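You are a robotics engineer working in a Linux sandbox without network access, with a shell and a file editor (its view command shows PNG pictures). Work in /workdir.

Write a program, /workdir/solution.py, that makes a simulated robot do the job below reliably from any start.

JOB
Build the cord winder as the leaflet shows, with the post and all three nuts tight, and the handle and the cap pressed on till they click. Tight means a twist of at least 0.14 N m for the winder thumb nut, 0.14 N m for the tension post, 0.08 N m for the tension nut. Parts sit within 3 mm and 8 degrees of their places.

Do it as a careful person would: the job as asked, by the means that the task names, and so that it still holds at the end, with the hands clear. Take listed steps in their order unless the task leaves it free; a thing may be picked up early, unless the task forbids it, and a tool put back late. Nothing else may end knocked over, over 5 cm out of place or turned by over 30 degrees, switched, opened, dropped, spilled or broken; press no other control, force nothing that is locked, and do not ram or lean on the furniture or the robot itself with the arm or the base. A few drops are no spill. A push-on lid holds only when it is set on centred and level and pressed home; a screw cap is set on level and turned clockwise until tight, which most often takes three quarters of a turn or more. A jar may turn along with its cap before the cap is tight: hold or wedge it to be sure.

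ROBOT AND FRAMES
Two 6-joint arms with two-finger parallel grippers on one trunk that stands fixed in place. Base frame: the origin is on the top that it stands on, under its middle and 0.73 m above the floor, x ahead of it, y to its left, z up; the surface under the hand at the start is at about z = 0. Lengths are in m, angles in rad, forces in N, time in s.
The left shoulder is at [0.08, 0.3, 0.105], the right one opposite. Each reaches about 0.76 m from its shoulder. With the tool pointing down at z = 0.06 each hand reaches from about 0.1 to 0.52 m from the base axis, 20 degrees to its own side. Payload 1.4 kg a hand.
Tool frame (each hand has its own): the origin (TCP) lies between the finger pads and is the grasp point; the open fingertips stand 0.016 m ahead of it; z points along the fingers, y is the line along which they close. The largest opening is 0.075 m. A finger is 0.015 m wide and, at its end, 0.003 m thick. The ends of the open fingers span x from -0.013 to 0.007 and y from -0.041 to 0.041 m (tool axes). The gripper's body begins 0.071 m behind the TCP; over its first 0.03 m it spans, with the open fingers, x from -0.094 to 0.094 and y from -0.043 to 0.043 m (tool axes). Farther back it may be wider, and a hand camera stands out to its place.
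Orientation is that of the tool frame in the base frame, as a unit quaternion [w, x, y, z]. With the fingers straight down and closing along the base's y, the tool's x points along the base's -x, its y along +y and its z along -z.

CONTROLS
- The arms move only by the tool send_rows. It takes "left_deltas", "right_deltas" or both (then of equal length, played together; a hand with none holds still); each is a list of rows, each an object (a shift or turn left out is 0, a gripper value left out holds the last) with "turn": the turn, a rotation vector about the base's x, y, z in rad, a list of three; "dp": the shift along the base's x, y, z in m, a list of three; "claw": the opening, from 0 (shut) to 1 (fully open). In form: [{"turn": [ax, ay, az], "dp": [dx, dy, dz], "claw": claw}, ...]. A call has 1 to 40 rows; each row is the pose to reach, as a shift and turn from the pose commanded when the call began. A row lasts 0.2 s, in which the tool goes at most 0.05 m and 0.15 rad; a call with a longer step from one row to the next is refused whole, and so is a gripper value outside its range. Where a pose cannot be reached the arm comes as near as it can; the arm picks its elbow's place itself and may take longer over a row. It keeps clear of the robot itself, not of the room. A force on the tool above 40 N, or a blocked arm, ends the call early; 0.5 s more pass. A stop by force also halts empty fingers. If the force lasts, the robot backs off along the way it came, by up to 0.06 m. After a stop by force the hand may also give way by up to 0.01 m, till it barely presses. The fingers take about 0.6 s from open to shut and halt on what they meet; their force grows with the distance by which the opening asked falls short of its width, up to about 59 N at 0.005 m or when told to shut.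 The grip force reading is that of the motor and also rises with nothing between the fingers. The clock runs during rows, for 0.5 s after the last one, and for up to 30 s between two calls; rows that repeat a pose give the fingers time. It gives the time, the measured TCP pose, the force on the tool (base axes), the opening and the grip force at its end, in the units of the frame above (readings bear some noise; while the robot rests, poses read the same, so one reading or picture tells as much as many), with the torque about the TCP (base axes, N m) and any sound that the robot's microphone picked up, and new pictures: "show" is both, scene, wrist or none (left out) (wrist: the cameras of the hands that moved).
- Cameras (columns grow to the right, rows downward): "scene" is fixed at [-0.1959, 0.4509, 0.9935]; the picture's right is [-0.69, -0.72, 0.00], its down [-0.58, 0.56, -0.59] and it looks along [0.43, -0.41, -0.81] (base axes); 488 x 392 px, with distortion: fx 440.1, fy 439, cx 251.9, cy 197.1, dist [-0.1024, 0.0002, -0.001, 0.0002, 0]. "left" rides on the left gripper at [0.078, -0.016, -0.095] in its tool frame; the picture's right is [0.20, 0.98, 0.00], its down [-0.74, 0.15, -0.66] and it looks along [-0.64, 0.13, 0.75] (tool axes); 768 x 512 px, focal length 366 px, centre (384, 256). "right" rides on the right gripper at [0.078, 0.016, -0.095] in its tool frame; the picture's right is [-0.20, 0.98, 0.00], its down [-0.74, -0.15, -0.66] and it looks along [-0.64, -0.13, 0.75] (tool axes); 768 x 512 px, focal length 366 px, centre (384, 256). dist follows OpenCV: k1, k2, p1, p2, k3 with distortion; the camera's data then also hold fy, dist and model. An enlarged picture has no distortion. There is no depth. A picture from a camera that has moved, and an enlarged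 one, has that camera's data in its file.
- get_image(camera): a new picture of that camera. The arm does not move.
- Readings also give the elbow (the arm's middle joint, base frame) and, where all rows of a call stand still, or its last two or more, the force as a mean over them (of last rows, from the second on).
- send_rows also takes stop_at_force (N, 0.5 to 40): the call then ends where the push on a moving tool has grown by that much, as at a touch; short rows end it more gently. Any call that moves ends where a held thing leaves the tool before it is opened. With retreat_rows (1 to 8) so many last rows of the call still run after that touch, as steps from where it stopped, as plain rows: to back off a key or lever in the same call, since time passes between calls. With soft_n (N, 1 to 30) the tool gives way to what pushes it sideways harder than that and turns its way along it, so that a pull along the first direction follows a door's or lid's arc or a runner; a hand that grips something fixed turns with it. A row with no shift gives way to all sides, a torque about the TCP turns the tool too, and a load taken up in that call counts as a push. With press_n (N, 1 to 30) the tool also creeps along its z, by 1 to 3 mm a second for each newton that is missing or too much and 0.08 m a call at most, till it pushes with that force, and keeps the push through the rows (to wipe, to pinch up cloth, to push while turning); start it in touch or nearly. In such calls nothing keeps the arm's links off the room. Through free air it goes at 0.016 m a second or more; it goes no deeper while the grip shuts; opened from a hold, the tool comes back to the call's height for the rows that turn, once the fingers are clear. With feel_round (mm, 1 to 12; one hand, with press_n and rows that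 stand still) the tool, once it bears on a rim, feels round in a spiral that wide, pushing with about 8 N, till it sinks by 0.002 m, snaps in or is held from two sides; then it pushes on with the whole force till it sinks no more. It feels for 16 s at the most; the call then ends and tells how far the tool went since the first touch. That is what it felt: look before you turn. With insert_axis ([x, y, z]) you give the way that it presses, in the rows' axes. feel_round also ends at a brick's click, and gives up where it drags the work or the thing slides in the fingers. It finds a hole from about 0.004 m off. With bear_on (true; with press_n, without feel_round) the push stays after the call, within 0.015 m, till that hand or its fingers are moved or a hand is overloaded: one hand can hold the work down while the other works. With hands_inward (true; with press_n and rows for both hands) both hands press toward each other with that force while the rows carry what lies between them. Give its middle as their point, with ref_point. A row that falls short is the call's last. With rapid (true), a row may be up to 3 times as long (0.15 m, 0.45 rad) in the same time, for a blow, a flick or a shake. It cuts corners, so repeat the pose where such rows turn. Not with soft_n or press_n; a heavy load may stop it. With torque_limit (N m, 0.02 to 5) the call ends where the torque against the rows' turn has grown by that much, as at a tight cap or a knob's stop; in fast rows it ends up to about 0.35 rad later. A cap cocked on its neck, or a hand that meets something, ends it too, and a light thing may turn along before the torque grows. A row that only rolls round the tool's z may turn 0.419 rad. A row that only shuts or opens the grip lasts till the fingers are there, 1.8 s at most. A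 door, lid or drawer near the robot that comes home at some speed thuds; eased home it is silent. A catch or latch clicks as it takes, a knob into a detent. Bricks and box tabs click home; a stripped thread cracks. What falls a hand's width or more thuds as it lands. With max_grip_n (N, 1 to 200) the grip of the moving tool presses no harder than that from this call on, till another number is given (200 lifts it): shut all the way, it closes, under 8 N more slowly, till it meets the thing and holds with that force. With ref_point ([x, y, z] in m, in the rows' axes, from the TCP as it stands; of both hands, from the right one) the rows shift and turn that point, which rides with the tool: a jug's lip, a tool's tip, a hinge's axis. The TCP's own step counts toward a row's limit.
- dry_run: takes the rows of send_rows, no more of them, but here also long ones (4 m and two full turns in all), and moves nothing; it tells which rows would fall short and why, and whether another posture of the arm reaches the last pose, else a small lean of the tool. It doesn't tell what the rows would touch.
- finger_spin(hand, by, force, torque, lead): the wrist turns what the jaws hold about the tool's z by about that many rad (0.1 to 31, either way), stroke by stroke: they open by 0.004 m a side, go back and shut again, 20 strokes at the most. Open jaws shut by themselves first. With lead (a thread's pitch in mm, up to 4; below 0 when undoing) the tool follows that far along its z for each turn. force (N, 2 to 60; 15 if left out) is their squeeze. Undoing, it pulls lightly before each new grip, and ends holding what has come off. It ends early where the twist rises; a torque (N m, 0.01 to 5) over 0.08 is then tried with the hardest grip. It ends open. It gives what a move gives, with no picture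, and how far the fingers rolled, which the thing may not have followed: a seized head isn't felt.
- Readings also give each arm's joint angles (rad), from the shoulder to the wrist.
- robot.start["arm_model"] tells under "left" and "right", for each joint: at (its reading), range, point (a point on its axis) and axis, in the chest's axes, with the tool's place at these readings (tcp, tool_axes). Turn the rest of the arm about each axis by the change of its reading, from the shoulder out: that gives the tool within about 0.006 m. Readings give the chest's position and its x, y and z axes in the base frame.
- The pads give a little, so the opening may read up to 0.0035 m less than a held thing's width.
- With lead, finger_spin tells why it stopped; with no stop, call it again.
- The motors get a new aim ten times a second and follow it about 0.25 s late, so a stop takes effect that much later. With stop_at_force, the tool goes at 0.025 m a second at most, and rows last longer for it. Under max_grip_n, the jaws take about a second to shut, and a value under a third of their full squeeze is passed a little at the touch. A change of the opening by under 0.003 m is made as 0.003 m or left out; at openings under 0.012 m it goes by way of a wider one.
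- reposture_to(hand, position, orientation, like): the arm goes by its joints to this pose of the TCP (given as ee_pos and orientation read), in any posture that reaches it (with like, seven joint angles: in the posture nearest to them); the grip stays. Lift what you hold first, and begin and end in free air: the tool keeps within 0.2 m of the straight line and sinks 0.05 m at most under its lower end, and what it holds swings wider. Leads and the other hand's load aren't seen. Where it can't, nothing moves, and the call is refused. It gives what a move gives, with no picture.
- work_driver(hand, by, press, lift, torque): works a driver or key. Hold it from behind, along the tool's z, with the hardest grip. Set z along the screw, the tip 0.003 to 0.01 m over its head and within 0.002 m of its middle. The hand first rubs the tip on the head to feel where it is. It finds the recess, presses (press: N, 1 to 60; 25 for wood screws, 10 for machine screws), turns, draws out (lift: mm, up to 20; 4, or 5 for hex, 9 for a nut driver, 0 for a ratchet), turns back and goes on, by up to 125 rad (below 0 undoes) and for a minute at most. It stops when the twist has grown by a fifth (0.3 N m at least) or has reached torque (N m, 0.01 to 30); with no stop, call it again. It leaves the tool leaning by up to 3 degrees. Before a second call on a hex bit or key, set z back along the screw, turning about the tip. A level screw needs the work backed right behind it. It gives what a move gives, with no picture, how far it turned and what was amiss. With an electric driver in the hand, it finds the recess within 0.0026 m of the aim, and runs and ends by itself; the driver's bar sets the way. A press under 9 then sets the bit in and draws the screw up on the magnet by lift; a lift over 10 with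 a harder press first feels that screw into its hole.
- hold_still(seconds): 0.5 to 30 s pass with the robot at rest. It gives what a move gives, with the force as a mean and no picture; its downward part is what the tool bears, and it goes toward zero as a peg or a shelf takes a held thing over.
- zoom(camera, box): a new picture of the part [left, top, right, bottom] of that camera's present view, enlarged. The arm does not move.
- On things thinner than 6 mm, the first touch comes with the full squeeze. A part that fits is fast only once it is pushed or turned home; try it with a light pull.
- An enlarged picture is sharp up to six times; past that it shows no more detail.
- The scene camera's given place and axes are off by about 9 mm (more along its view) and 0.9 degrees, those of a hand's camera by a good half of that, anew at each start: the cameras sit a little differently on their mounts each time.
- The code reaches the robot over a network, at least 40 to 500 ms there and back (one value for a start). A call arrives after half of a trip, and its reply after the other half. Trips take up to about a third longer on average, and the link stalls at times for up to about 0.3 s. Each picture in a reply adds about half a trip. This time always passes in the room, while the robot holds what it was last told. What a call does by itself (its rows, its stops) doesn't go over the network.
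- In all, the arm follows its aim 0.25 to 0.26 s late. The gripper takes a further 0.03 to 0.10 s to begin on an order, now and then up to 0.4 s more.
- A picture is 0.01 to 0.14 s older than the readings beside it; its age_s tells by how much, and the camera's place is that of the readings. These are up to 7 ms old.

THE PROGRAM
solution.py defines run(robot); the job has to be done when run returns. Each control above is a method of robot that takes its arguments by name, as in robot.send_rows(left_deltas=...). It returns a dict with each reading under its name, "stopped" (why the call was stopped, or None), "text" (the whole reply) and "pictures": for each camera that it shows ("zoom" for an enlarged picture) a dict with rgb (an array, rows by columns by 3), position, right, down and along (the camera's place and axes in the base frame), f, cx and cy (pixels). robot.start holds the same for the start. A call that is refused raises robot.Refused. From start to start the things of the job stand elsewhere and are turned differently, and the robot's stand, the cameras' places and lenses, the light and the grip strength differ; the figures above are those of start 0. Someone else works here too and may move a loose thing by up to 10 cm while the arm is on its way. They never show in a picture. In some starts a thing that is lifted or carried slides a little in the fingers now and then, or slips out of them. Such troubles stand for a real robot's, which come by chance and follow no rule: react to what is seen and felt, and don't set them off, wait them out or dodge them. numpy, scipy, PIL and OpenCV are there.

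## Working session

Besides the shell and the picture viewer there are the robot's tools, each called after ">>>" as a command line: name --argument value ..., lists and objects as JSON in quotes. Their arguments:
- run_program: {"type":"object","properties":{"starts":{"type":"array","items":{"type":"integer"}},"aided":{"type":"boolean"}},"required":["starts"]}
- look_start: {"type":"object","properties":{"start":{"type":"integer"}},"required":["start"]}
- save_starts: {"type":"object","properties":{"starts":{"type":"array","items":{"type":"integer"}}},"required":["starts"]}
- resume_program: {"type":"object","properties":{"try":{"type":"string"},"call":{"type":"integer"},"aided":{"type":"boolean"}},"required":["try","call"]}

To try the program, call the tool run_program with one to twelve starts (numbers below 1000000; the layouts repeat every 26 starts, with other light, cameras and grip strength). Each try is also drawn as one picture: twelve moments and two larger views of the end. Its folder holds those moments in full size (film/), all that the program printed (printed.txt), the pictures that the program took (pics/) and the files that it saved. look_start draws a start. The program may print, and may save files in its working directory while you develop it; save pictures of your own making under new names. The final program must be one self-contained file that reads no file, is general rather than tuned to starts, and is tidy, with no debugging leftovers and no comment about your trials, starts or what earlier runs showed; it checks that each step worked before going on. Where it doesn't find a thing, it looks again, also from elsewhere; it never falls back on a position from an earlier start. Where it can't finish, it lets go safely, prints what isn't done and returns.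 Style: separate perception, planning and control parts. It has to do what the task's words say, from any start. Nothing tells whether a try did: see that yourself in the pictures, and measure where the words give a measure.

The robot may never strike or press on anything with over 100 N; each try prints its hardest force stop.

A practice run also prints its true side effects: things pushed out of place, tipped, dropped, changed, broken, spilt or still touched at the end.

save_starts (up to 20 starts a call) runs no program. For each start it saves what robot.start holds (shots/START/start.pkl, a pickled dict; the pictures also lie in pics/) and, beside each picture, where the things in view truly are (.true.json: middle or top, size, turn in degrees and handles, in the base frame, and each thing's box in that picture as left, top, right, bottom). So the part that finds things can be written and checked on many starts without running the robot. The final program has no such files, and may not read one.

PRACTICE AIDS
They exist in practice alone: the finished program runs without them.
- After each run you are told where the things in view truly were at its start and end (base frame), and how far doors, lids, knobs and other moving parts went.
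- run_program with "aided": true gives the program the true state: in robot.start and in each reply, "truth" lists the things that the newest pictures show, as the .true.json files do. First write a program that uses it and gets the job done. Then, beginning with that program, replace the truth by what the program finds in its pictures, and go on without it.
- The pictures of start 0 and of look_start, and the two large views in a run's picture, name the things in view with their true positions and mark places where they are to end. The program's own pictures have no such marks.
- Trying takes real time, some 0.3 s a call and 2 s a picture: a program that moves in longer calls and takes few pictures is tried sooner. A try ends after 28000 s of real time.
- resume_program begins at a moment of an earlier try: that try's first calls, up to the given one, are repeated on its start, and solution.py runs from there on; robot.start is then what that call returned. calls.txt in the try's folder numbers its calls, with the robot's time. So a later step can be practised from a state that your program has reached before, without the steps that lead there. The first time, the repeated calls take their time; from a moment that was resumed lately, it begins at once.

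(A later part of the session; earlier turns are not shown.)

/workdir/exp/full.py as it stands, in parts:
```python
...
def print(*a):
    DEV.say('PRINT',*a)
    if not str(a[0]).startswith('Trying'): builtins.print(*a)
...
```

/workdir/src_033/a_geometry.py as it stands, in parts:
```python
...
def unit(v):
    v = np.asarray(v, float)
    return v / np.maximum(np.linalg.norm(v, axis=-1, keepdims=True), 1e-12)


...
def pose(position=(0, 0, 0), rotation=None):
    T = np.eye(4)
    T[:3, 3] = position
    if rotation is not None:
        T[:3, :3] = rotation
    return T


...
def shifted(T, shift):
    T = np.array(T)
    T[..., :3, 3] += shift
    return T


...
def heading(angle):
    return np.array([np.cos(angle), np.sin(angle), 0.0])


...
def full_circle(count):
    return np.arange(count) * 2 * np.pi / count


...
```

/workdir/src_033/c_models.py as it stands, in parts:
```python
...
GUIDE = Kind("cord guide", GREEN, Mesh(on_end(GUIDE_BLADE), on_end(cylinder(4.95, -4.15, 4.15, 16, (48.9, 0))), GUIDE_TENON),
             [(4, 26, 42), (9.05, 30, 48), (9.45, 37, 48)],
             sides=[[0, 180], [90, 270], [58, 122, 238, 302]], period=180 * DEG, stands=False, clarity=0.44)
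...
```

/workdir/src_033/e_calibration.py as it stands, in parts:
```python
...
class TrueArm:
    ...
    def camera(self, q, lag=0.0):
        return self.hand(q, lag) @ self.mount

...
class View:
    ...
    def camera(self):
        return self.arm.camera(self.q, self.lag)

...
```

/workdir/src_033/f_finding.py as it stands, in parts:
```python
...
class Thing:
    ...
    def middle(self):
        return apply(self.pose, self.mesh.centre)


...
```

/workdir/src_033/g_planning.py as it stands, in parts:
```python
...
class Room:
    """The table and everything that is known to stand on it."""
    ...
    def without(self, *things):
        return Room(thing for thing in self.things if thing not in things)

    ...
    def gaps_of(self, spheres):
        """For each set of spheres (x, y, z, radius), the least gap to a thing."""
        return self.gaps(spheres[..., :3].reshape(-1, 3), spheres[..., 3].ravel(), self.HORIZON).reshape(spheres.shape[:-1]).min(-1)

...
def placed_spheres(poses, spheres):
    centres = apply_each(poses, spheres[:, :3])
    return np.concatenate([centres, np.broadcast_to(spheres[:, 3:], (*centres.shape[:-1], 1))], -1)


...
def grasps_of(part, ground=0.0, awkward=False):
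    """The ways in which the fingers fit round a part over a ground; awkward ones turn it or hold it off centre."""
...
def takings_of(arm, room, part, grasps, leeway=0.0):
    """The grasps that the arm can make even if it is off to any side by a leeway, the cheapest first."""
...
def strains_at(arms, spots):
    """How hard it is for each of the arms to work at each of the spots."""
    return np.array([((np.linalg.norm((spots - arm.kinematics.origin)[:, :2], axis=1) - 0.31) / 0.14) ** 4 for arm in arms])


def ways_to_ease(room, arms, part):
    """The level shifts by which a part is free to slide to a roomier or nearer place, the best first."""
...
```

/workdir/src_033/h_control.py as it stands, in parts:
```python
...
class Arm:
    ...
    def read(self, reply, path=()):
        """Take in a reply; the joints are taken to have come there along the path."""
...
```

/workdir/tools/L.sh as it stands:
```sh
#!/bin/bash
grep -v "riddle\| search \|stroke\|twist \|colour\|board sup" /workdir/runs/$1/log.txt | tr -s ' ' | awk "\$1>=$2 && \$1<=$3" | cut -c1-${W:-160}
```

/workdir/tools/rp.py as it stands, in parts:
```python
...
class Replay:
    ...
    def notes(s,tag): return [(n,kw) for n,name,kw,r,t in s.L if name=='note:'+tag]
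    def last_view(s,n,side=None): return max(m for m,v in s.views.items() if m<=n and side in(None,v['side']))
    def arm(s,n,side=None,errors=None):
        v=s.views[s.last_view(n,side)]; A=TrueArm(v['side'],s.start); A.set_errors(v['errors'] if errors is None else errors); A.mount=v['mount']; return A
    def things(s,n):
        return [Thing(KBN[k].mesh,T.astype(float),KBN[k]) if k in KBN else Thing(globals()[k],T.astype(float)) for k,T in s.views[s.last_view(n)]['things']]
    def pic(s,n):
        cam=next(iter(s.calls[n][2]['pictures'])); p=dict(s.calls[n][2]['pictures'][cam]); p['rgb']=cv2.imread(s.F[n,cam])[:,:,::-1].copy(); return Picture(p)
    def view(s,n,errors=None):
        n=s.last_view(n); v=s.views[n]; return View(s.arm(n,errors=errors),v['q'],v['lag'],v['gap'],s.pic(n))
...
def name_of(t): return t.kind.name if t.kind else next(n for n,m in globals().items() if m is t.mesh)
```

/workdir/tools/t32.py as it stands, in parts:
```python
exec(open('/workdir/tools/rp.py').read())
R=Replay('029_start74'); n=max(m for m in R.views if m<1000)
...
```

```bash
cd /workdir; sed -n 60,235p src/h_control.py
```

```text
    def twist(self):
        """The moment with which the hand turns what it holds clockwise, as seen from above."""
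        return self.reply[self.side + "_moment"][2]

    def lose_track(self):
        """Take the readings for the command, which is no longer known exactly."""
        self.aim, self.sent, self.way, self.adrift = self.q, self.kinematics.forward(self.q), np.zeros(6), True

    def reposture(self, q):
        """Let the robot go to the joint angles by itself, which also makes its command known."""
        T = self.kinematics.forward(q)
        x, y, z, w = Rotation.from_matrix(T[:3, :3]).as_quat()
        try:
            self.read(self.robot.reposture_to(hand=self.side, position=T[:3, 3].round(4).tolist(), orientation=[w, x, y, z]))
        except self.robot.Refused as refusal:
            raise Trouble(f"a move of the {self.side} arm was refused: {refusal}") from None
        self.aim, self.sent, self.way, self.adrift = np.array(q), T, np.zeros(6), False

    def command(self, aims, path=(), claw=None, **options):
        """Send joint commands as rows, splitting the steps that are too long and rounding them as the robot does."""
        rows, last = [], self.aim
        for aim in np.clip(aims, self.kinematics.lower + 0.004, self.kinematics.upper - 0.004):
            step = difference(self.kinematics.forward(aim), self.kinematics.forward(last))
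            turn = max(np.linalg.norm(step[3:]), np.abs(aim - last).max())
            count = int(max(np.linalg.norm(step[:3]) / self.ROW_SHIFT, turn / self.ROW_TURN)) + 1
            rows, last = [*rows, *np.linspace(last, aim, count + 1)[1:]], aim
        while rows:
            steps = np.array([difference(T, self.sent) for T in self.kinematics.forward(np.array(rows[:self.ROWS]))])
            steps = np.c_[steps[:, :3].round(4), steps[:, 3:].round(3)]
            count = next((i for i, step in enumerate(steps) if np.linalg.norm(step[3:]) > 2.9), len(steps))
            deltas = [{"dp": step[:3].tolist(), "turn": step[3:].tolist()} for step in steps[:count]]
            if claw is not None:
                deltas[0]["claw"], self.squeezing = float(np.clip(claw / FULL_OPENING, 0, 1)), claw == 0
            try:
                reply = self.robot.send_rows(**{self.side + "_deltas": deltas}, **options)
            except self.robot.Refused as refusal:
                self.adrift = True
                raise Trouble(f"a move of the {self.side} arm was refused: {refusal}") from None
            self.heard += str(reply.get("heard", ""))
            if reply["stopped"] or "out of reach" in reply["text"]:
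                self.halt(reply, np.array([self.aim, *rows[:count]]))
            self.aim, self.sent, rows = rows[count - 1], nudged(self.sent, steps[count - 1]), rows[count:]
        self.read(reply, path)

    def halt(self, reply, trail):
        """Give up a move that ended early, which resets both arms' commands; leave a barred posture by the trail."""
        barred = not reply["stopped"] and not self.adrift
        for arm in (self, self.other):
            arm.read(reply)
            arm.lose_track()
        if barred:
            self.kinematics.barred = np.vstack([self.kinematics.barred, self.q])
            self.command(trail[:np.abs(trail - self.q).sum(1).argmin() or 1][:-4:-1])
        raise Trouble(f"the {self.side} arm was stopped: {reply['stopped'] or 'out of reach'}")

    def follow(self, path, press=0.0, **options):
        """Run through readings, one a row, each joint commanded ahead by its friction and by a downward press."""
        aims, last = [], self.q
        for q in path:
            moving = np.abs(q - last) > 4e-4
            self.way, last = np.where(moving, np.sign(q - last), self.way), np.where(moving, q, last)
            lead = self.wound(q, apply(self.model.hand(q), Grasp.PAD), np.r_[-press * EZ, 0, 0, 0]) if press else 0.0
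            aims.append(q + self.way * self.drag(q) + lead)
        self.command(np.array(aims), path, **options)

    def move(self, waypoints, speed=1.0, **options):
        """Run the joints straight from one waypoint to the next, slowing down at each."""
        path, last = [], self.q
        for q in waypoints:
            poses = self.kinematics.forward(np.linspace(last, q, 9))
            steps = np.array([difference(b, a) for a, b in zip(poses, poses[1:])])
            rows = 8 * max(np.linalg.norm(steps[:, :3], axis=1).max() / 0.042, np.linalg.norm(steps[:, 3:], axis=1).max() / 0.13)
            path += [last + share * (q - last) for share in eased(rows / speed)]
            last = q
        self.follow(path, **options)

    def line(self, start, goal, pace):
        """Readings that take the true hand straight from one pose to another, by about pace metres a row."""
        step = difference(goal, start)
        rows = max(np.linalg.norm(step[:3]) / pace, np.linalg.norm(step[3:]) / 0.12)
        return self.model.solve(np.array([nudged(start, share * step) for share in eased(rows)]))

    def passable(self, path):
        """The beginning of a path, as far as it is within the arm's limits or no further beyond them than now."""
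        return path[np.cumprod(self.kinematics.margin(path) > min(self.kinematics.margin(self.q) - 0.01, 0)) > 0]

    def glide(self, goal, pace=15 * MM, press=0.0):
        path = self.line(self.model.hand(self.q), goal, pace)
        if len(self.passable(path)) < len(path):
            raise Trouble(f"the {self.side} arm cannot reach that far")
        self.follow(path, press)

    def withdraw(self, lift, draw=0.0):
        """Rise straight, then draw back along the fingers, as far as the arm can. Gives the height that it lacks."""
        top = backed_off(self.hand, lift)
        legs = [self.line(self.model.hand(self.q), top, 10 * MM), self.line(top, backed_off(top, 0, draw), 15 * MM)]
        path = self.passable(np.vstack(legs[:1 + (draw > 0)]))
        if not len(path):
            return 0.0
        self.follow(path)
        return self.model.hand(path[-1])[2, 3] - self.hand[2, 3]

    def touch_down(self, T, point, expected, most):
        """Sink slowly from the pose T till a point of the hand's frame is held up. Gives how far it got, or None."""
        for depth in np.arange(expected + 5 * MM, most + 5 * MM, 3 * MM):
            self.glide(shifted(T, -depth * EZ), 2.5 * MM)
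            sunk = (apply(T, point) - apply(self.hand, point))[2]
            if sunk < depth - 3.8 * MM:
                return sunk
        return None

    def settle(self, T, point):
        """Make up for what a point of the hand's frame has fallen short of the pose T."""
        for _ in range(3):
            miss = apply(T, point) - apply(self.hand, point)
            if np.linalg.norm(miss[:2]) < 1.8 * MM and miss[2] > -1.2 * MM or miss[2] < -6 * MM:
                break
            self.glide(shifted(T, 0.3 * miss))

    def wound(self, q, point, wrench):
        """By how much the joints' commands must lead for the hand to exert a force at a point, and a moment."""
        return self.model.sensitivity(q, self.lag, point)[:, :6].T @ wrench / self.STIFFNESS

    def exert(self, point, force=(0, 0, 0), moment=(0, 0, 0)):
        lead = self.wound(self.q, point, np.r_[force, moment])
        self.command([self.q + lead + np.clip(lead, -self.drag(self.q), self.drag(self.q))] * 2)

    def relax(self):
        self.way = np.zeros(6)
        self.command([self.q])

    def circle(self, hand, axis, start, end, press=0.0):
        """Turn the hand's pose about a vertical axis from one angle to another."""
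        turns = start + (end - start) * eased(abs(end - start) / 0.135)
        self.follow(self.model.solve(hinged(twist(EZ, axis), turns) @ hand), press)

    def trim(self, point, target, tolerance, tries=6):
        """Bring a point of the hand's frame over a target, moving only the wrist, whose steps are the finest."""
        for _ in range(tries):
            now = apply(self.hand, point)
            if np.linalg.norm((target - now)[:2]) < tolerance:
                break
            step = np.zeros(6)
            step[3:5] = np.linalg.solve(self.model.sensitivity(self.q, self.lag, now)[:2, 3:5], (target - now)[:2])
            step[np.abs(step) < 0.45 * tolerance / Body.LEVERS] = 0
            self.way = np.sign(step)
            self.command([self.q + step + self.way * (self.drag(self.q) + TrueArm.PLAY * (self.way * self.lag + 1))])

    def set_gap(self, gap):
        self.command([self.aim], claw=gap, max_grip_n=200)

    def grip(self, force):
        self.command([self.aim], claw=0.0, max_grip_n=force)

    def view(self):
        reply = self.robot.get_image(camera=self.side)
        return View(self.model, self.q, self.lag, self.gap, Picture(reply["pictures"][self.side]))

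    def enlarged(self, view, point, radius):
        """An enlarged picture of what lies within a radius of a point."""
        seen = apply(inv(view.camera), point)
        size = np.array([view.picture.width, view.picture.height])
        half = np.clip(view.picture.f * radius / max(seen[2], 0.03), 43, 255) * np.array([1.5, 1])
        middle = np.clip(view.picture.project(seen), half, size - half)
        reply = self.robot.zoom(camera=self.side, box=np.r_[middle - half, middle + half].astype(int).tolist())
        return Picture(reply["pictures"]["zoom"])


def eased(rows):
    """The shares of a way at the ends of about so many rows, beginning and ending slowly."""
    count = int(np.ceil(rows + 2.2)) if rows > 0.8 else 1 + int(rows > 0.3)
    paces = np.minimum(np.minimum(np.arange(1, count + 1) * 0.45, np.arange(count, 0, -1) ** 1.5 * 0.17), 1)
    return np.cumsum(paces) / paces.sum()
```

```bash
cd /workdir; n=$(grep "STEP cord guide" runs/035_start231/log.txt | awk '{print $1}'); W=170 tools/L.sh 035_start231 $n 986 | grep -v reject | awk '!/gate/ || (++c%4==1)'; grep -n "GUIDE = " -B1 -A6 src/c_models.py; grep -n "SLOT_X" src/c_models.py; for r in $(ls runs | grep -E "^03[345]|^027"); do awk -v r=$r '/STEP cord guide/{f=1} /STEP tension nut/{f=0} f&&/hover/{l=$4} f&&/ gate /{c++} END{printf "%s lean %s tries %d | ", substr(r,10),l,c}' runs/$r/log.txt; done
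```

```text
 868 check sup 0.53 vis 0.78 [ 0.04 -0.89 0.28 0.17 0.31 -0.55]
 868 STEP cord guide t 1520 cpu 74
 871 inspect cord guide right [ 677.9 -276.4 41.1] 0/z13/0.99/1.00 0/z13/0.99/1.00 0/z13/0.99/1.00 lead 0.72
 871 plan 6.6 ('right', 54) 
 874 refit sup 0.99 [ 6.6 4.8 -0.6] doubt 1.9
 878 touch below 26.6 None [ 0. -0.1 1.1]
 880 closed gap 7.5 of 8.0 [-0.6 1.3 -0. ] [-3.7 0.2 0.5]
 881 pull out 0.51 [-4. 1.3 -0.9]
 885 load sup 0.71 [ 1.5 -1. -2.2 -0. 0.8 -0.4]
 885 hover lean 55 gap 7.5 [ 0.07 0.48 0.15 0.02 -0.07 0.12] true z 55 (est 54.1) tilt 1 yaw -45
 890 gate 12.0 try 0 droop -0.2 [-0.1 -0.3 15.5] [ 3.6 0.6 10.7] [0.9 1.3 2. ] true z 42 (est 41.5) tilt 1 yaw -45
 909 gate 12.0 try 4 droop 3.5 [-0.8 -0.1 16.2] [ 0.8 -0.5 10.8] [-0.5 -0.9 2.3] true z 42 (est 41.5) tilt 0 yaw -45
 929 load sup 0.73 [ 0.26 0.08 -0.56 -0.16 0.3 0. ]
 929 hover lean 55 gap 7.5 [ 0.39 0.48 0.26 0.03 -0.11 0.08] true z 50 (est 49.6) tilt 1 yaw -46
 936 gate 12.0 try 0 droop -1.0 [-0.7 -0.4 14.3] [ 5.5 -0.9 10.5] [-1.3 -0.3 1.7] true z 43 (est 41.4) tilt 1 yaw -46
 958 gate 12.0 try 4 droop 5.0 [-0.7 -0.3 17.1] [ 2.8 -0.4 10.8] [0.7 1.2 1.6] true z 42 (est 41.6) tilt 0 yaw -46
 981 load sup 0.75 [ 0.13 0.04 -0.38 -0.03 0.2 -0.03]
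 981 hover lean 55 gap 7.5 [ 0.32 0.22 0.29 -0.01 -0.09 0.06] true z 51 (est 49.9) tilt 1 yaw -46
199-GUIDE_TENON = lofted([(rounded_box(-x, x, -y, y), z) for x, y, z in [(1.6, 5, 0), (2.6, 6, 1.2), (2.6, 6, 12.5)]])
200:GUIDE = Kind("cord guide", GREEN, Mesh(on_end(GUIDE_BLADE), on_end(cylinder(4.95, -4.15, 4.15, 16, (48.9, 0))), GUIDE_TENON),
201-             [(4, 26, 42), (9.05, 30, 48), (9.45, 37, 48)],
202-             sides=[[0, 180], [90, 270], [58, 122, 238, 302]], period=180 * DEG, stands=False, clarity=0.44)
203-KIT = [PINION, IDLER, CRANK, HANDLE, CAP, THUMB_NUT, THUMB_NUT, DRIVE_FLANGE, CORE, TOP_FLANGE, POST, DISC, DISC, SPRING,
204-       TENSION_NUT, GUIDE]
205-
206-# Where the board's holders keep parts, in the board's frame.
72:CRANK_X, IDLER_X, REEL_X, POST_X, SLOT_X = -101, -40.5, 0, 62.4, 106.5
83:             box(SLOT_X - 2.95, SLOT_X + 2.95, -6.45, 6.45, 13, 14.02),
131 lean 50 tries 4 | 132 lean 55 tries 1 | 133 lean 7 tries 1 | 134 lean 8 tries 1 | 135 lean 24 tries 1 | 136 lean 50 tries 1 | 138 lean 8 tries 1 | 139 lean 0 tries 1 | 141 lean 49 tries 1 | 142 lean 16 tries 1 | 147 lean 52 tries 1 | 156 lean 1 tries 1 | 192 lean 45 tries 1 | 196 lean 24 tries 2 | 197 lean 25 tries 1 | 198 lean 51 tries 7 | 200 lean 7 tries 2 | 201 lean 53 tries 1 | 202 lean 3 tries 1 | 203 lean 55 tries 1 | 204 lean 53 tries 1 | 205 lean 54 tries 1 | 207 lean 55 tries 2 | 74 lean 36 tries 1 | 182 lean 1 tries 2 | 183 lean 50 tries 1 | 184 lean 53 tries 1 | 185 lean 7 tries 2 | 186 lean 8 tries 1 | 187 lean 23 tries 1 | 188 lean 51 tries 1 | 189 lean 8 tries 4 | 190 lean 8 tries 1 | 191 lean 1 tries 1 | 193 lean 51 tries 1 | 194 lean 16 tries 1 | 190 lean 8 tries 1 | 212 lean 8 tries 1 | 216 lean 8 tries 1 | 218 lean 54 tries 1 | 220 lean 15 tries 1 | 221 lean 55 tries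 1 | 225 lean  tries 0 | 226 lean 8 tries 1 | 231 lean 52 tries 32 | 232 lean 7 tries 1 | 
```

```bash
cd /workdir; cat > /tmp/s231.py <<'E'
exec(open('/workdir/tools/rp.py').read())
import re
for run in ('035_start231','033_start198','027_start131','034_start189','033_start207'):
    R=Replay(run); f=False; out=[]
    for line in open(R.run+'/log.txt'):
        if 'STEP cord guide' in line: f=True
        if 'STEP tension nut' in line: f=False
        if f and ' gate ' in line:
            n=int(line.split()[0]); t=[[th for th in R.calls[m][2].get('truth',[]) if th['name']=='cord guide'] for m in (n-1,n)]
            out.append('%d %s->%s %s'%(n,*[str(tuple(int(round(v*1e3)) for v in th[0]['centre'])).replace(' ','') for th in t],re.sub(r'\s+',' ',''.join(re.findall(r'\[.*?\]',line)[:3]))))
    print(run); print('\n'.join(out[:16]))
E
python /tmp/s231.py
```

```text
035_start231
890 (427,-182,47)->(431,-181,42) [-0.1 -0.3 15.5][ 3.6 0.6 10.7][0.9 1.3 2. ]
893 (427,-182,48)->(429,-182,42) [-0.4 -0.2 16.1][ 1.4 0.8 10.8][ 0.5 -1. 1. ]
898 (429,-182,49)->(430,-180,42) [ 0.4 -0.1 17. ][ 2.4 0.5 10.7][0. 0.4 1.1]
902 (427,-182,48)->(429,-181,42) [-0.3 0.2 15.2][ 2.4 0.7 10.6][-0.2 -0.1 2.5]
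909 (427,-180,48)->(429,-181,42) [-0.8 -0.1 16.2][ 0.8 -0.5 10.8][-0.5 -0.9 2.3]
915 (427,-184,48)->(428,-183,42) [-0.5 -0. 16.1][ 1.1 0.4 10.7][-0.8 0.3 2.3]
922 (429,-179,47)->(430,-179,42) [ 0.1 -0.8 15.2][ 1. -0.5 10.6][-0.3 0.8 1.2]
925 (427,-184,49)->(428,-183,42) [ 0.2 0.4 16.5][ 1.6 0.8 10.9][-0.1 0.1 1.3]
936 (427,-182,46)->(433,-181,43) [-0.7 -0.4 14.3][ 5.5 -0.9 10.5][-1.3 -0.3 1.7]
940 (428,-182,48)->(430,-181,42) [ 0.3 -0.1 15.9][ 2.6 0.8 10.7][0.2 0.5 1.9]
947 (429,-181,48)->(432,-181,42) [-0.5 -0.3 16. ][ 2.6 0.5 10.7][ 0.5 -0.2 3.3]
951 (428,-183,48)->(429,-182,42) [-0.2 -0.1 16.1][ 1.2 -0.2 10.7][ 0. -0.4 2.4]
958 (429,-180,49)->(432,-180,42) [-0.7 -0.3 17.1][ 2.8 -0.4 10.8][0.7 1.2 1.6]
963 (428,-184,50)->(428,-183,42) [ 0.4 -0.3 17.6][ 0.6 -0.1 10.8][0.3 0.3 1.7]
970 (430,-180,48)->(434,-181,42) [ 0.3 0.2 15.9][ 4.3 -1.3 10.6][ 0.3 -0.2 2.6]
977 (426,-183,48)->(427,-183,42) [-0.2 -0. 15.7][ 1.5 -0.2 10.6][-0.1 -0.4 1.6]
033_start198
976 (429,-183,45)->(432,-182,43) [-0.2 -0.4 13.4][ 2.6 -0.1 10.4][-1.4 -1. 2.8]
980 (429,-182,49)->(430,-182,43) [-0.4 0. 17.2][ 1.4 0.9 10.4][-1. -0.7 2.3]
987 (430,-182,48)->(433,-182,43) [-0.6 0. 15.4][ 2. 0.1 10.4][ 0.3 -0.9 1.6]
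994 (427,-183,47)->(431,-183,43) [-1.1 0.2 15. ][ 3. 0.4 10.4][-0.4 -0.3 2.5]
1000 (431,-181,48)->(432,-182,43) [-0.4 -0.2 15.9][ 0.6 -0.4 10.3][ 1.6 -1.2 1.8]
1007 (428,-184,48)->(429,-183,43) [-0.1 -1.1 16.1][ 0.9 0.9 10.4][-1. -0.2 1.8]
1014 (431,-179,48)->(432,-179,41) [-0.1 -0. 16.6][1.4 0.4 8.8][0.1 0. 1.6]
027_start131
908 (432,-178,46)->(433,-178,41) [ 0.5 0. 15.7][ 0.9 1. 10.8][-1.7 -1. 3.7]
915 (432,-179,47)->(433,-178,41) [-0.4 -0.2 16.4][ 0.8 0.9 10.2][-3.3 -2.9 6.2]
922 (432,-178,44)->(433,-177,42) [-0.6 -0.1 16.1][ 0.3 1.4 13.5][-3.3 -1.9 4.8]
927 (432,-179,40)->(432,-179,35) [ 1. 0.6 12.3][0.8 0.5 6.8][-0.2 0.6 1.1]
034_start189
994 (418,-192,52)->(419,-192,43) [-0.8 -0.1 15.6][-0.5 0.1 5.9][0.5 0.4 0.6]
1033 (432,-179,45)->(431,-180,42) [-0.3 -0.4 14. ][-1.4 -1.1 11.1][1.6 0.4 8.1]
1036 (432,-179,46)->(430,-180,42) [-0.3 0.1 15.5][-2.1 -0.9 11.1][1.1 1.2 6.6]
1040 (433,-178,42)->(432,-178,38) [ 0.1 -0. 11.3][-0.7 -0.7 6.7][0.5 0.1 0.1]
033_start207
926 (432,-179,46)->(432,-178,41) [ 0.1 -0.9 15.2][ 0.1 0.7 10.2][-4.2 -3.7 8. ]
933 (432,-178,47)->(432,-179,39) [-0.1 0.9 16.3][ 0.1 -0. 8.6][ 0.1 -0.8 0.9]
```

```bash
cd /workdir; grep -E "^ *88[345] " runs/035_start231/log.txt | tr -s ' '; cat > /tmp/s231b.py <<'E'
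exec(open('/workdir/tools/rp.py').read())
R=Replay('035_start231')
ns=[n for n in range(883,886) if R.calls[n][2].get('pictures')]
print(ns,[R.calls[n][0] for n in ns]); v=R.view(885); print(v.camera[:3,3]*1e3,v.camera[:3,2].round(2).tolist())
ims=[R.pic(n).rgb for n in ns]
cv2.imwrite('/tmp/s231.png',np.hstack([cv2.resize(i,(int(i.shape[1]*380/i.shape[0]),380)) for i in ims])[:,:,::-1])
E
python /tmp/s231b.py; grep -n "def misplacement" -A22 src/i_rig.py; grep -n "def fit_load" -A28 src/f_finding.py
```

```text
 885 load sup 0.71 [ 1.5 -1. -2.2 -0. 0.8 -0.4]
 885 hover lean 55 gap 7.5 [ 0.07 0.48 0.15 0.02 -0.07 0.12] true z 55 (est 54.1) tilt 1 yaw -45
[884, 885] ['get_image', 'zoom']
[ 326.4 -263.8   57.4] [0.8, 0.59, 0.08]
167:    def misplacement(self, view, load=()):
168-        """The motion that takes things on the plate from where they are to where this view shows them."""
169-        plate, back = self.calibration.plate, inv(view.camera)
170-        near = [thing for thing in (*self.room.things, *load) if thing.kind and np.linalg.norm(thing.middle - plate[:3, 3]) < 0.22]
171-        fit = fit_in_view(view, PLATE, plate, 9 * self.calibration.doubt(view, plate[:3, 3]), (7, 5, 3, 2, 2),
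172-                          others=[(thing.mesh, back @ thing.pose) for thing in near], count=1000)
173-        if fit.support < 0.4:
174-            return np.eye(4)
175-        self.calibration.add(view, fit, PLATE)
176-        return view.camera @ fit.pose @ inv(plate)
344:def fit_load(view, picture, kind, hand):
345-    """Fit a part between the fingers, given the pose that the hand should have in the part's frame."""
346-    to_camera = inv(view.arm.mount)
347-
348-    def fit_near(prior, shift, turn):
349-        hinge = carry(prior[:3, 3] - apply(to_camera, Grasp.PAD))
350-        spread = hinge @ in_axes(to_camera[:3, :3], spread_of([shift, 0.3 * MM, shift], [0.5 * DEG, turn, 0.5 * DEG])) @ hinge.T
351-        spread += in_axes(prior[:3, :3], spread_of(0, [0, 0, 6 * DEG * (kind is not GUIDE or max(abs(hand[:2, 1])) < 0.98)]))
352-        return fit_closely(picture, kind.mesh, prior, prior, spread, view.hand_parts)
353-
354-    fit = fit_near(to_camera @ inv(hand), 1.2 * MM, 2 * DEG)
355-    window = picture.around(kind.mesh, apply(fit.pose, kind.mesh.centre), 14 * MM, kind.mesh.pitches[0])
356-    pixels = max(4, int(1.8 * MM / kind.mesh.pitches[0]))
357-    for turns in ([0], [-24, -16, -8, 8, 16, 24]):
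358-        slips = [to_camera @ shifted(turned(inv(hand), turn * DEG * EY, Grasp.PAD), [x * MM, 0, z * MM])
359-                 for turn, x, z in lattice(turns, [-4, 0, 4], [0, 4])]
360-        _, T = max((slide(window, kind.mesh, T, pixels, view.hand_parts, 100) for T in slips), key=lambda item: item[0])
361-        slipped = fit_near(to_camera @ inv(Grasp.centred(inv(view.arm.mount @ T))), 3 * MM, (5 if any(turns) else 2) * DEG)
362-        fit = slipped if slipped.support > max(fit.support + 0.08, 0.32) else fit
363-    return fit
```

View /tmp/s231.png

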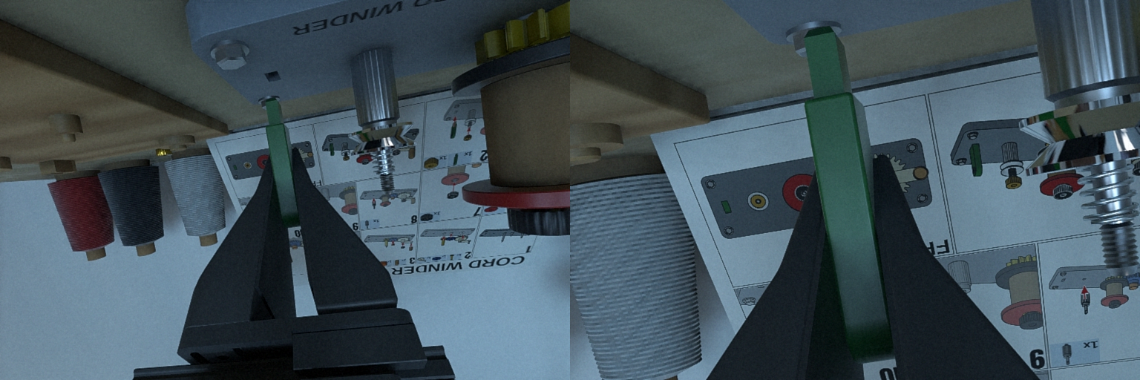

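```bash
cd /workdir; grep -n "def refit_part" -A30 src/f_finding.py; grep -n "def with_depth_mended" -A12 src/f_finding.py; grep -n "def at_rest" -A22 src/f_finding.py; sed -n 194,199p src/c_models.py; cat > /tmp/s231c.py <<'E'
exec(open('/workdir/tools/rp.py').read())
import re,os
for run in sorted(os.listdir('/workdir/runs')):
    if run[:3] not in('027','028','033','034','035'): continue
    f=False; got={}
    for line in open('/workdir/runs/'+run+'/log.txt'):
        if 'STEP cord guide' in line: f=True
        for k in('refit',' load',' gate'):
            if f and k+' ' in line and k not in got: got[k]=line
    if len(got)<3: continue
    R=Replay(run); n=int(got['refit'].split()[0]); v=R.views[R.last_view(n)]; C=R.arm(n).camera(v['q'])
    g=[t for t in R.things(n) if t.kind is GUIDE][0]; s=unit(g.middle-C[:3,3])
    if s[2]<-0.6: continue
    vec=lambda l:np.array(re.findall(r'\[(.*?)\]',l)[0].split(),float)
    m=int(got[' gate'].split()[0]); t=[th for th in R.calls[m-1][2].get('truth',[]) if th['name']=='cord guide']
    print(run,'sight z %.2f'%s[2],'refit along %.1f'%(vec(got['refit'])@s),got['refit'].split()[3],'load',vec(got[' load'])[:3],got[' load'].split()[3],t and np.array(t[0]['centre'])*1e3)
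E
python /tmp/s231c.py
```

```text
305:def refit_part(view, picture, part, radius, things, doubt):
306-    """Fit a part that should be within a radius of where it was, turned much as it was, and as high within a doubt."""
307-    back, mesh, R = inv(view.camera), part.mesh, view.camera[:3, :3].T
308-    window = picture.around(mesh, apply(back, part.middle), radius, mesh.pitches[0])
309-    pixels, others = int(radius * window.f / apply(back, part.middle)[2]), hiding(view, things, part.middle, mesh.size)
310-    fits = []
311-    for rise in (0, -2 * doubt, 2 * doubt):
312-        T = along_sight(view, part.pose, part.middle, rise)
313-        slid = slide_search(window, mesh, back @ T, pixels, others)[1]
314-        T = turned(slid, swing_between(slid[:3, 2], R @ T[:3, 2]), apply(slid, mesh.centre))
315-        fits.append(fit_closely(picture, mesh, T, T, in_axes(R, spread_of(6 * MM, [1.5 * DEG, 1.5 * DEG, 8 * DEG])), others))
316-    fit = max(fits, key=lambda fit: fit.support)
317-    seen = Thing(mesh, view.camera @ fit.pose, part.kind)
318-    DEV.say('  refit sup %.2f' % fit.support, (seen.middle - part.middle) * 1e3, 'doubt %.1f' % (doubt * 1e3))  #DEV
319-    fit.pose = back @ with_depth_mended(view, seen, (part.middle - seen.middle)[2], doubt)
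320-    return fit
321-
322-
323-def with_depth_mended(view, part, rise, doubt):
324-    """A pose, moved along the line of sight by the share of a rise (known within a doubt) that the view leaves open."""
325-    drop = (view.camera[:3, 3] - part.middle)[2]
326-    error = drop * 0.2 * MM / max(part.kind.waists[:, 0].max(), 0.5 * part.mesh.size)
327-    return along_sight(view, part.pose, part.middle, rise * error ** 2 / (error ** 2 + doubt ** 2))
328-
329-
330-def fit_seated(view, picture, kind, seat, things, rises=(0,), turns=None):
331-    """Fit a part that should be on the axis of its seat, about one of the rises over it, and turned in any way."""
332-    back = inv(view.camera)
333-    others = hiding(view, things, apply(seat, kind.mesh.centre), kind.mesh.size)
334-    spread = in_axes(back[:3, :3], spread_of([1.0 * MM, 1.0 * MM, 4 * MM], [1.5 * DEG, 1.5 * DEG, 6 * DEG]))
335-    if turns is None:
323:def with_depth_mended(view, part, rise, doubt):
324-    """A pose, moved along the line of sight by the share of a rise (known within a doubt) that the view leaves open."""
325-    drop = (view.camera[:3, 3] - part.middle)[2]
326-    error = drop * 0.2 * MM / max(part.kind.waists[:, 0].max(), 0.5 * part.mesh.size)
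327-    return along_sight(view, part.pose, part.middle, rise * error ** 2 / (error ** 2 + doubt ** 2))
328-
329-
330-def fit_seated(view, picture, kind, seat, things, rises=(0,), turns=None):
331-    """Fit a part that should be on the axis of its seat, about one of the rises over it, and turned in any way."""
332-    back = inv(view.camera)
333-    others = hiding(view, things, apply(seat, kind.mesh.centre), kind.mesh.size)
334-    spread = in_axes(back[:3, :3], spread_of([1.0 * MM, 1.0 * MM, 4 * MM], [1.5 * DEG, 1.5 * DEG, 6 * DEG]))
335-    if turns is None:
233:def at_rest(view, kind, T, things):
234-    """The resting pose that is next to T as the view sees it, or None."""
235-    down, middle = -T[2, :3], apply(T, kind.mesh.centre)
236-    holders = [H for H in holders_near(things, kind, middle, 7 * MM) if H[:3, 2] @ T[:3, 2] > 0.9]
237-    rest = holders[0] if holders else min(kind.rests, key=lambda rest: kind.apart(down, -rest[2, :3]))
238-    if kind.apart(down, -rest[2, :3]) > 10 * DEG:
239-        return None
240-    face = -rest[2, :3]
241-    if not kind.sides:
242-        face = np.r_[unit(down[:2]) * np.linalg.norm(face[:2]), abs(face[2]) * np.sign(down[2]) if kind.reversible else face[2]]
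243-    T = turned(T, swing_between(T[:3, :3] @ face, -EZ), middle)
244-    raised = along_sight(view, T, middle, BOARD_TOP * MM - kind.bottom(T))
245-    levels = [kind.bottom(rest)] if holders else [level_under(things, p) for p in (apply(raised, kind.mesh.centre), middle)]
246-    level = min(levels, key=lambda level: abs(level - kind.bottom(T)))
247-    return along_sight(view, T, middle, level - kind.bottom(T))
248-
249-
250-def sunk(kind, T, things):
251-    """How deep a part would be in the table, the plate or the board."""
252-    skin = apply(T, kind.skin[:, :3])
253-    fixtures = [thing for thing in things if thing.mesh in (PLATE, BOARD)]
254-    return -min([kind.bottom(T)] + [thing.mesh.distance(apply(inv(thing.pose), skin)).min() for thing in fixtures])
255-
SPRING = Kind("tension spring", STEEL, Coil(4.32, [0.45, *np.linspace(1.35, 12.65, 6), 13.55]),
              [(4.7, 4, 14)], squeeze=8, reversible=True, tips=True, clarity=0.34)
TENSION_NUT = Kind("tension nut", BRASS, knurled_nut(9.65, 6, 13), [(9.8, 3, 13)])
GUIDE_BLADE = lofted([(stadium(12 + inset, 48.2, 9 - inset), z) for inset, z in [
    (0.8, -4), (0.4, -3.89), (0.11, -3.6), (0, -3.2), (0, 3.2), (0.11, 3.6), (0.4, 3.89), (0.8, 4)]])
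GUIDE_TENON = lofted([(rounded_box(-x, x, -y, y), z) for x, y, z in [(1.6, 5, 0), (2.6, 6, 1.2), (2.6, 6, 12.5)]])
027_start131 sight z -0.27 refit along 0.3 1.00 load [-0.3 -0.4 -0. ] 0.88 [ 432. -178.   46.]
027_start132 sight z -0.19 refit along 3.9 0.99 load [-0.3 -0.4 -2. ] 0.68 [ 432. -180.   46.]
027_start133 sight z -0.31 refit along -0.3 0.98 load [-0.9 -0.2 -0.5] 0.82 [ 432. -320.   46.]
027_start136 sight z -0.27 refit along 1.0 0.98 load [-0.5 -0.3 -0.8] 0.83 [ 432. -180.   45.]
027_start141 sight z -0.29 refit along 1.5 0.99 load [ 1.9 -0.1  1.3] 0.84 [ 433. -178.   47.]
027_start147 sight z -0.28 refit along 1.8 0.97 load [ 0.2 -0.5 -1.6] 0.85 [ 432. -179.   45.]Traceback (most recent call last):
  File "/tmp/s231c.py", line 6, in <module>
    for line in open('/workdir/runs/'+run+'/log.txt'):
                ~~~~^^^^^^^^^^^^^^^^^^^^^^^^^^^^^^^^^
FileNotFoundError: [Errno 2] No such file or directory: '/workdir/runs/028_start127/log.txt'
```

```bash
cd /workdir; sed -i "s/('027','028',/(/" /tmp/s231c.py; python /tmp/s231c.py; cat > /tmp/s231d.py <<'E'
exec(open('/workdir/tools/rp.py').read())
R=Replay('035_start231'); ims=[]
for tag,n0 in(('refit',874),('load',885)):
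    n,kw=[x for x in R.notes(tag) if x[0]==n0][0]; print(kw.keys())
    p=R.pic(n); im=p.rgb.copy(); T=kw['fit'] if isinstance(kw['fit'],np.ndarray) else None
    print({k:(v if not hasattr(v,'shape') else v.shape) for k,v in kw.items() if k!='things'})
    ims.append(im)
cv2.imwrite('/tmp/s231.png',np.hstack([cv2.resize(i,(int(i.shape[1]*380/i.shape[0]),380)) for i in ims[:1]])[:,:,::-1])
E
python /tmp/s231d.py 2>&1 | cut -c1-400; grep -n "def along_sight" -A8 src/f_finding.py;  grep -n "def fit_closely" -A16 src/f_finding.py
```

```text
033_start192 sight z -0.32 refit along 10.0 0.85 load [-1.1 -0.2 -0.8] 0.59 [ 432. -179.   45.]
033_start198 sight z -0.30 refit along 7.1 0.99 load [ 0.6 -0.7 -1.8] 0.75 [ 429. -183.   45.]
033_start201 sight z -0.23 refit along -0.8 0.97 load [-4.5 -0.5  0.3] 0.56 [ 429. -179.   44.]
033_start203 sight z -0.22 refit along 3.1 0.99 load [ 0.3 -0.2 -1.8] 0.73 [ 432. -180.   47.]
033_start204 sight z -0.24 refit along 2.3 0.99 load [-2.2 -0.3 -0.6] 0.81 [ 433. -250.   45.]
033_start205 sight z -0.25 refit along 2.6 1.00 load [-0.2 -0.3 -1.3] 0.84 [ 432. -181.   45.]
033_start207 sight z -0.21 refit along -0.3 0.95 load [ 0.5 -0.1  0.8] 0.81 [ 432. -179.   46.]
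033_start74 sight z -0.21 refit along 2.3 0.98 load [-2.8 -0.1 -1.8] 0.70 [ 432. -248.   45.]
034_start183 sight z -0.25 refit along 1.9 1.00 load [-2.9 -0.3 -2.8] 0.89 [ 433. -179.   46.]
034_start184 sight z -0.21 refit along 0.2 0.97 load [-1.9 -0.7  1.6] 0.87 [ 431. -180.   45.]
034_start185 sight z -0.33 refit along 1.0 0.99 load [-1.  -0.6 -0.4] 0.84 [ 433. -320.   44.]
034_start188 sight z -0.27 refit along 1.0 0.98 load [-0.6 -0.4 -1.1] 0.84 [ 431. -179.   45.]
034_start189 sight z -0.09 refit along 23.0 0.90 load [-0.3 -0.  -0.1] 0.02 [ 418. -192.   52.]
034_start193 sight z -0.31 refit along 1.6 0.99 load [-0.1 -0.4 -0.4] 0.87 [ 431. -179.   45.]
035_start231 sight z -0.23 refit along 8.1 0.99 load [ 1.5 -1.  -2.2] 0.71 [ 427. -182.   47.]
035_start232 sight z -0.30 refit along -0.2 0.95 load [-0.4 -0.2  0.6] 0.78 [ 432. -178.   43.]
dict_keys(['view', 'errors', 'kind', 'pose', 'fit'])
{'view': 873, 'errors': (28,), 'kind': 'cord guide', 'pose': (4, 4), 'fit': (array([[-1. ,  0.1,  0.2, -0. ],
       [ 0.2, -0.1,  1. , -0.1],
       [ 0.1,  1. ,  0.1,  0.2],
       [ 0. ,  0. ,  0. ,  1. ]]), np.float32(0.9867041), np.float64(0.7090909090909091))}
dict_keys(['view', 'errors', 'kind', 'pose', 'fit', 'hand'])
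{'view': 884, 'errors': (28,), 'kind': 'cord guide', 'pose': (4, 4), 'fit': (array([[-1. ,  0.1,  0.2, -0. ],
       [ 0.2, -0.1,  1. , -0. ],
       [ 0.1,  1. ,  0.1,  0.1],
       [ 0. ,  0. ,  0. ,  1. ]]), np.float32(0.70731014), np.float64(0.6848739495798319)), 'hand': (4, 4)}
207:def along_sight(view, T, point, rise):
208-    """T moved along the line of sight through a point till it lies higher by rise."""
209-    sight = point - view.camera[:3, 3]
210-    return shifted(T, sight * rise / min(sight[2], -0.02))
211-
212-
213-def resting_guesses(view, kind, point, things):
214-    """For each way to rest, the poses that a part could have with its middle on the line of sight through a point."""
215-    for rest in kind.rests:
166:def fit_closely(picture, mesh, T, prior, spread, others):
167-    """Fit a part whose pose T is right within about two millimetres; all is in the camera's axes."""
168-    for pitch, reaches in zip(mesh.pitches[1:], [(6, 4, 3), (5, 3.5, 2.5, 2.5)]):
169-        window = picture.around(mesh, apply(T, mesh.centre), 10 * pitch, pitch)
170-        fit = fit_edges(window, mesh, T, prior, spread, others, reaches, 300)
171-        T = fit.pose
172-        if mesh is CRANK.mesh and pitch > mesh.pitches[-1]:
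173-            T, prior = np.array([T, prior]) @ turn_to_arm(picture, T, others)
174-    return fit
175-
176-
177-def turns_to_try(kind, T):
178-    """The turns about the vertical that give a part in the pose T a new look."""
179-    if abs(T[2, 2]) > 0.98:
180-        steps = {0: 1, 18: 4, 60: 8, 180: 16, 360: 56}[round(kind.period / DEG)]
181-        return np.arange(steps) * kind.period / steps
182-    steps = 2 * int(np.clip(kind.height / MM / 1.8, 18 if kind.mesh.wire else 8, 40))
```

View /tmp/s231.png

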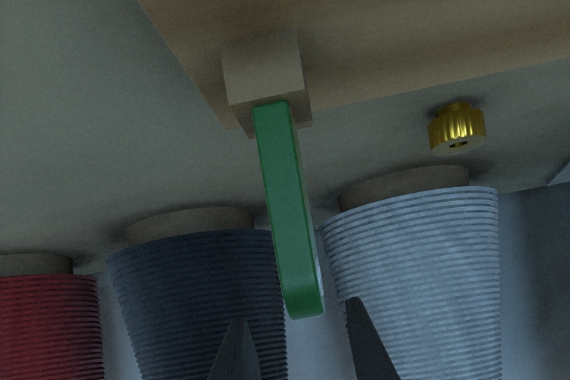

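```bash
cd /workdir; n=$(grep "STEP cord guide" runs/033_start192/log.txt | awk '{print $1}'); W=150 tools/L.sh 033_start192 $n $((n+75)) | head -24; cat > /tmp/s231e.py <<'E'
exec(open('/workdir/tools/rp.py').read())
R=Replay('035_start231'); n=1264
things=R.things(n); g=[t for t in things if t.kind is GUIDE][0]
print(g.middle*1e3,g.pose[:3,:3].round(2).tolist())
print([(name_of(t)[:6],tuple(int(v) for v in t.middle[:2]*1e3)) for t in things if np.linalg.norm((t.middle-g.middle)[:2])<0.17])
A=R.arm(n,'right')
for label,th in(('all',things),('nocone',[t for t in things if t.mesh is not CONE])):
    room=Room(th).without(g)
    for awk in(False,True):
        gs=grasps_of(g,0.0,awk); tk=takings_of(A,room,g,gs); print(label,awk,len(gs),len(tk),[(round(t.grasp.lean/DEG),round(t.grasp.width*1e3)) for t in tk[:8]])
    ways=ways_to_ease(room,[A],g); print(len(ways),ways[:5]*1e3)
E
python /tmp/s231e.py
```

```text
 956 check sup 0.48 vis 0.78 [ -0.6 -0.3 -0.8 0.3 -0. 120.1]
 956 STEP cord guide t 1841 cpu 104
 959 inspect cord guide right [ 644.6 -294.2 41. ] 0/z13/0.99/1.00 0/z13/0.99/0.99 0/z13/0.99/0.99 lead 0.72
 959 plan 5.7 ('right', 45) 
 962 refit sup 0.85 [11.6 6.1 6.9] doubt 1.9
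 966 touch below 26.8 None [ 3.4 -1.5 1.6]
 967 closed gap 7.8 of 8.0 [0.5 1.7 1.5] [ 0.3 -0.6 -0.1]
 971 load sup 0.59 [-1.1 -0.2 -0.8 0. -0.5 0.1]
 971 hover lean 45 gap 7.8 [ 0.09 0.4 -0.07 0.04 0.08 0.14] true z 56 (est 56.1) tilt 1 yaw -46
 975 gate 12.0 try 0 droop -1.0 [ 0.5 0.2 14.4] [ 1.5 -0. 6.4] [0.4 0.4 1.5] true z 37 (est 36.9) tilt 1 yaw -45
 981 check sup 0.97 vis 0.78 [ 1.4 -0.7 -0.2 -0.5 0.2 -4.9]
 981 STEP tension nut t 1883 cpu 105
 984 inspect tension nut right [ 490.2 -167.1 6.3] 0/z-1/0.69/1.00 179/z3/0.46/0.45 43/z4/0.41/0.18 44/z4/0.39/0.15 79/z-0/0.35/0.06 lead 0.33
 984 plan 2.9 ('right', 0) 
 988 refit sup 0.64 [5.8 0.3 1.4] doubt 1.5
 991 touch below 2.4 1.4 [1.8 1.3 1.7]
 995 closed gap 18.9 of 19.6 [0.2 0.5 1.8] [2.9 1. 0.5]
 999 load sup 0.73 [ 0.6 -0.1 0.1 -0. -0.1 -1.3]
 999 hover lean 0 gap 18.9 [-0.09 0.61 0.42 -0.02 0.08 0.03] true z 91 (est 90.8) tilt 1 yaw -69
1006 gate 11.1 try 0 droop 2.3 [-1.1 -0.2 13.5] [ 0.1 -0.5 6.1] [2.8 0.5 1.4] true z 79 (est 79.0) tilt 0 yaw -65
1015 arc [ -0. 237.8]
[ 665.7 -166.4    3.9] [[-0.0, 0.8, 0.6], [-0.0, -0.6, 0.8], [1.0, 0.0, 0.0]]
[('cord g', (665, -166)), ('BOARD', (571, -275)), ('CONE', (790, -77)), ('CONE', (794, -102)), ('CONE', (801, -109))]
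all False 126 0 []
all True 126 0 []
0 []
nocone False 126 0 []
nocone True 126 0 []
0 []
```

```bash
cd /workdir; cat >> /tmp/s231e.py <<'E'
print([name_of(t) for t in things if t.mesh is not CONE and not t.kind])
part=g; ways = np.array([[0, 0, 0], *(45 * MM * heading(angle) for angle in full_circle(12))])
poses = np.array([[shifted(part.pose, share * way) for share in np.linspace(0, 1, 12)] for way in ways])
gaps = room.gaps_of(placed_spheres(poses, part.kind.skin)); around = room.gaps(part.middle + ways, 0.0, 70 * MM)
print(gaps.min(1)*1e3,around*1e3,strains_at([A], part.middle + ways))
E
python /tmp/s231e.py | tail -3; grep -n "def room_of" -A8 src/i_rig.py; grep -n "things" exp/full.py | head
```

```text
0 []
['TRUNK_FOOT', 'POLE', 'SHOULDER', 'SHOULDER', 'LEAFLET', 'BEHIND_LEAFLET', 'PLATE', 'BOARD']
[ 2.3  2.3  2.3  2.3 -4.8 -4.8 -5.9 -5.9 -5.9 -5.9 -5.9 -5.9  2.3] [30.4 62.9 43.1 19.8 -0.7 -0.3 17.2 -2.5 -3.9 -3.9 -0.3 20.2 43.5] [[24.1 41.  40.6 35.4 27.8 20.6 15.5 13.1 13.3 16.2 21.7 29.1 36.5]]
32:    def room_of(self, arm):
33-        """The room with the other arm parked in it."""
34-        return Room([*self.room.things, Thing(FOLDED_ARM, upright(*arm.other.kinematics.origin[:2]))])
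35-
36-    def body(self, arm, gap=0.0, load=None, without=()):
37-        return Body(arm.model, self.room_of(arm).without(*without), max(gap, arm.gap), load)
38-
39-    def use(self, arm):
40-        if self.working not in (None, arm):
5:def freeze(things): return [(t.kind.name if t.kind else next(n for n,m in MESHES.items() if m is t.mesh),np.float32(t.pose)) for t in things]
10:    def view(rig,v): v.n=DEV.robot._n-1; DEV.robot.note('view',side=v.side,q=v.q,lag=v.lag,gap=v.gap,mount=v.arm.mount,errors=v.arm.errors.copy(),things=freeze(rig.room.things),plate=rig.calibration.plate)
```

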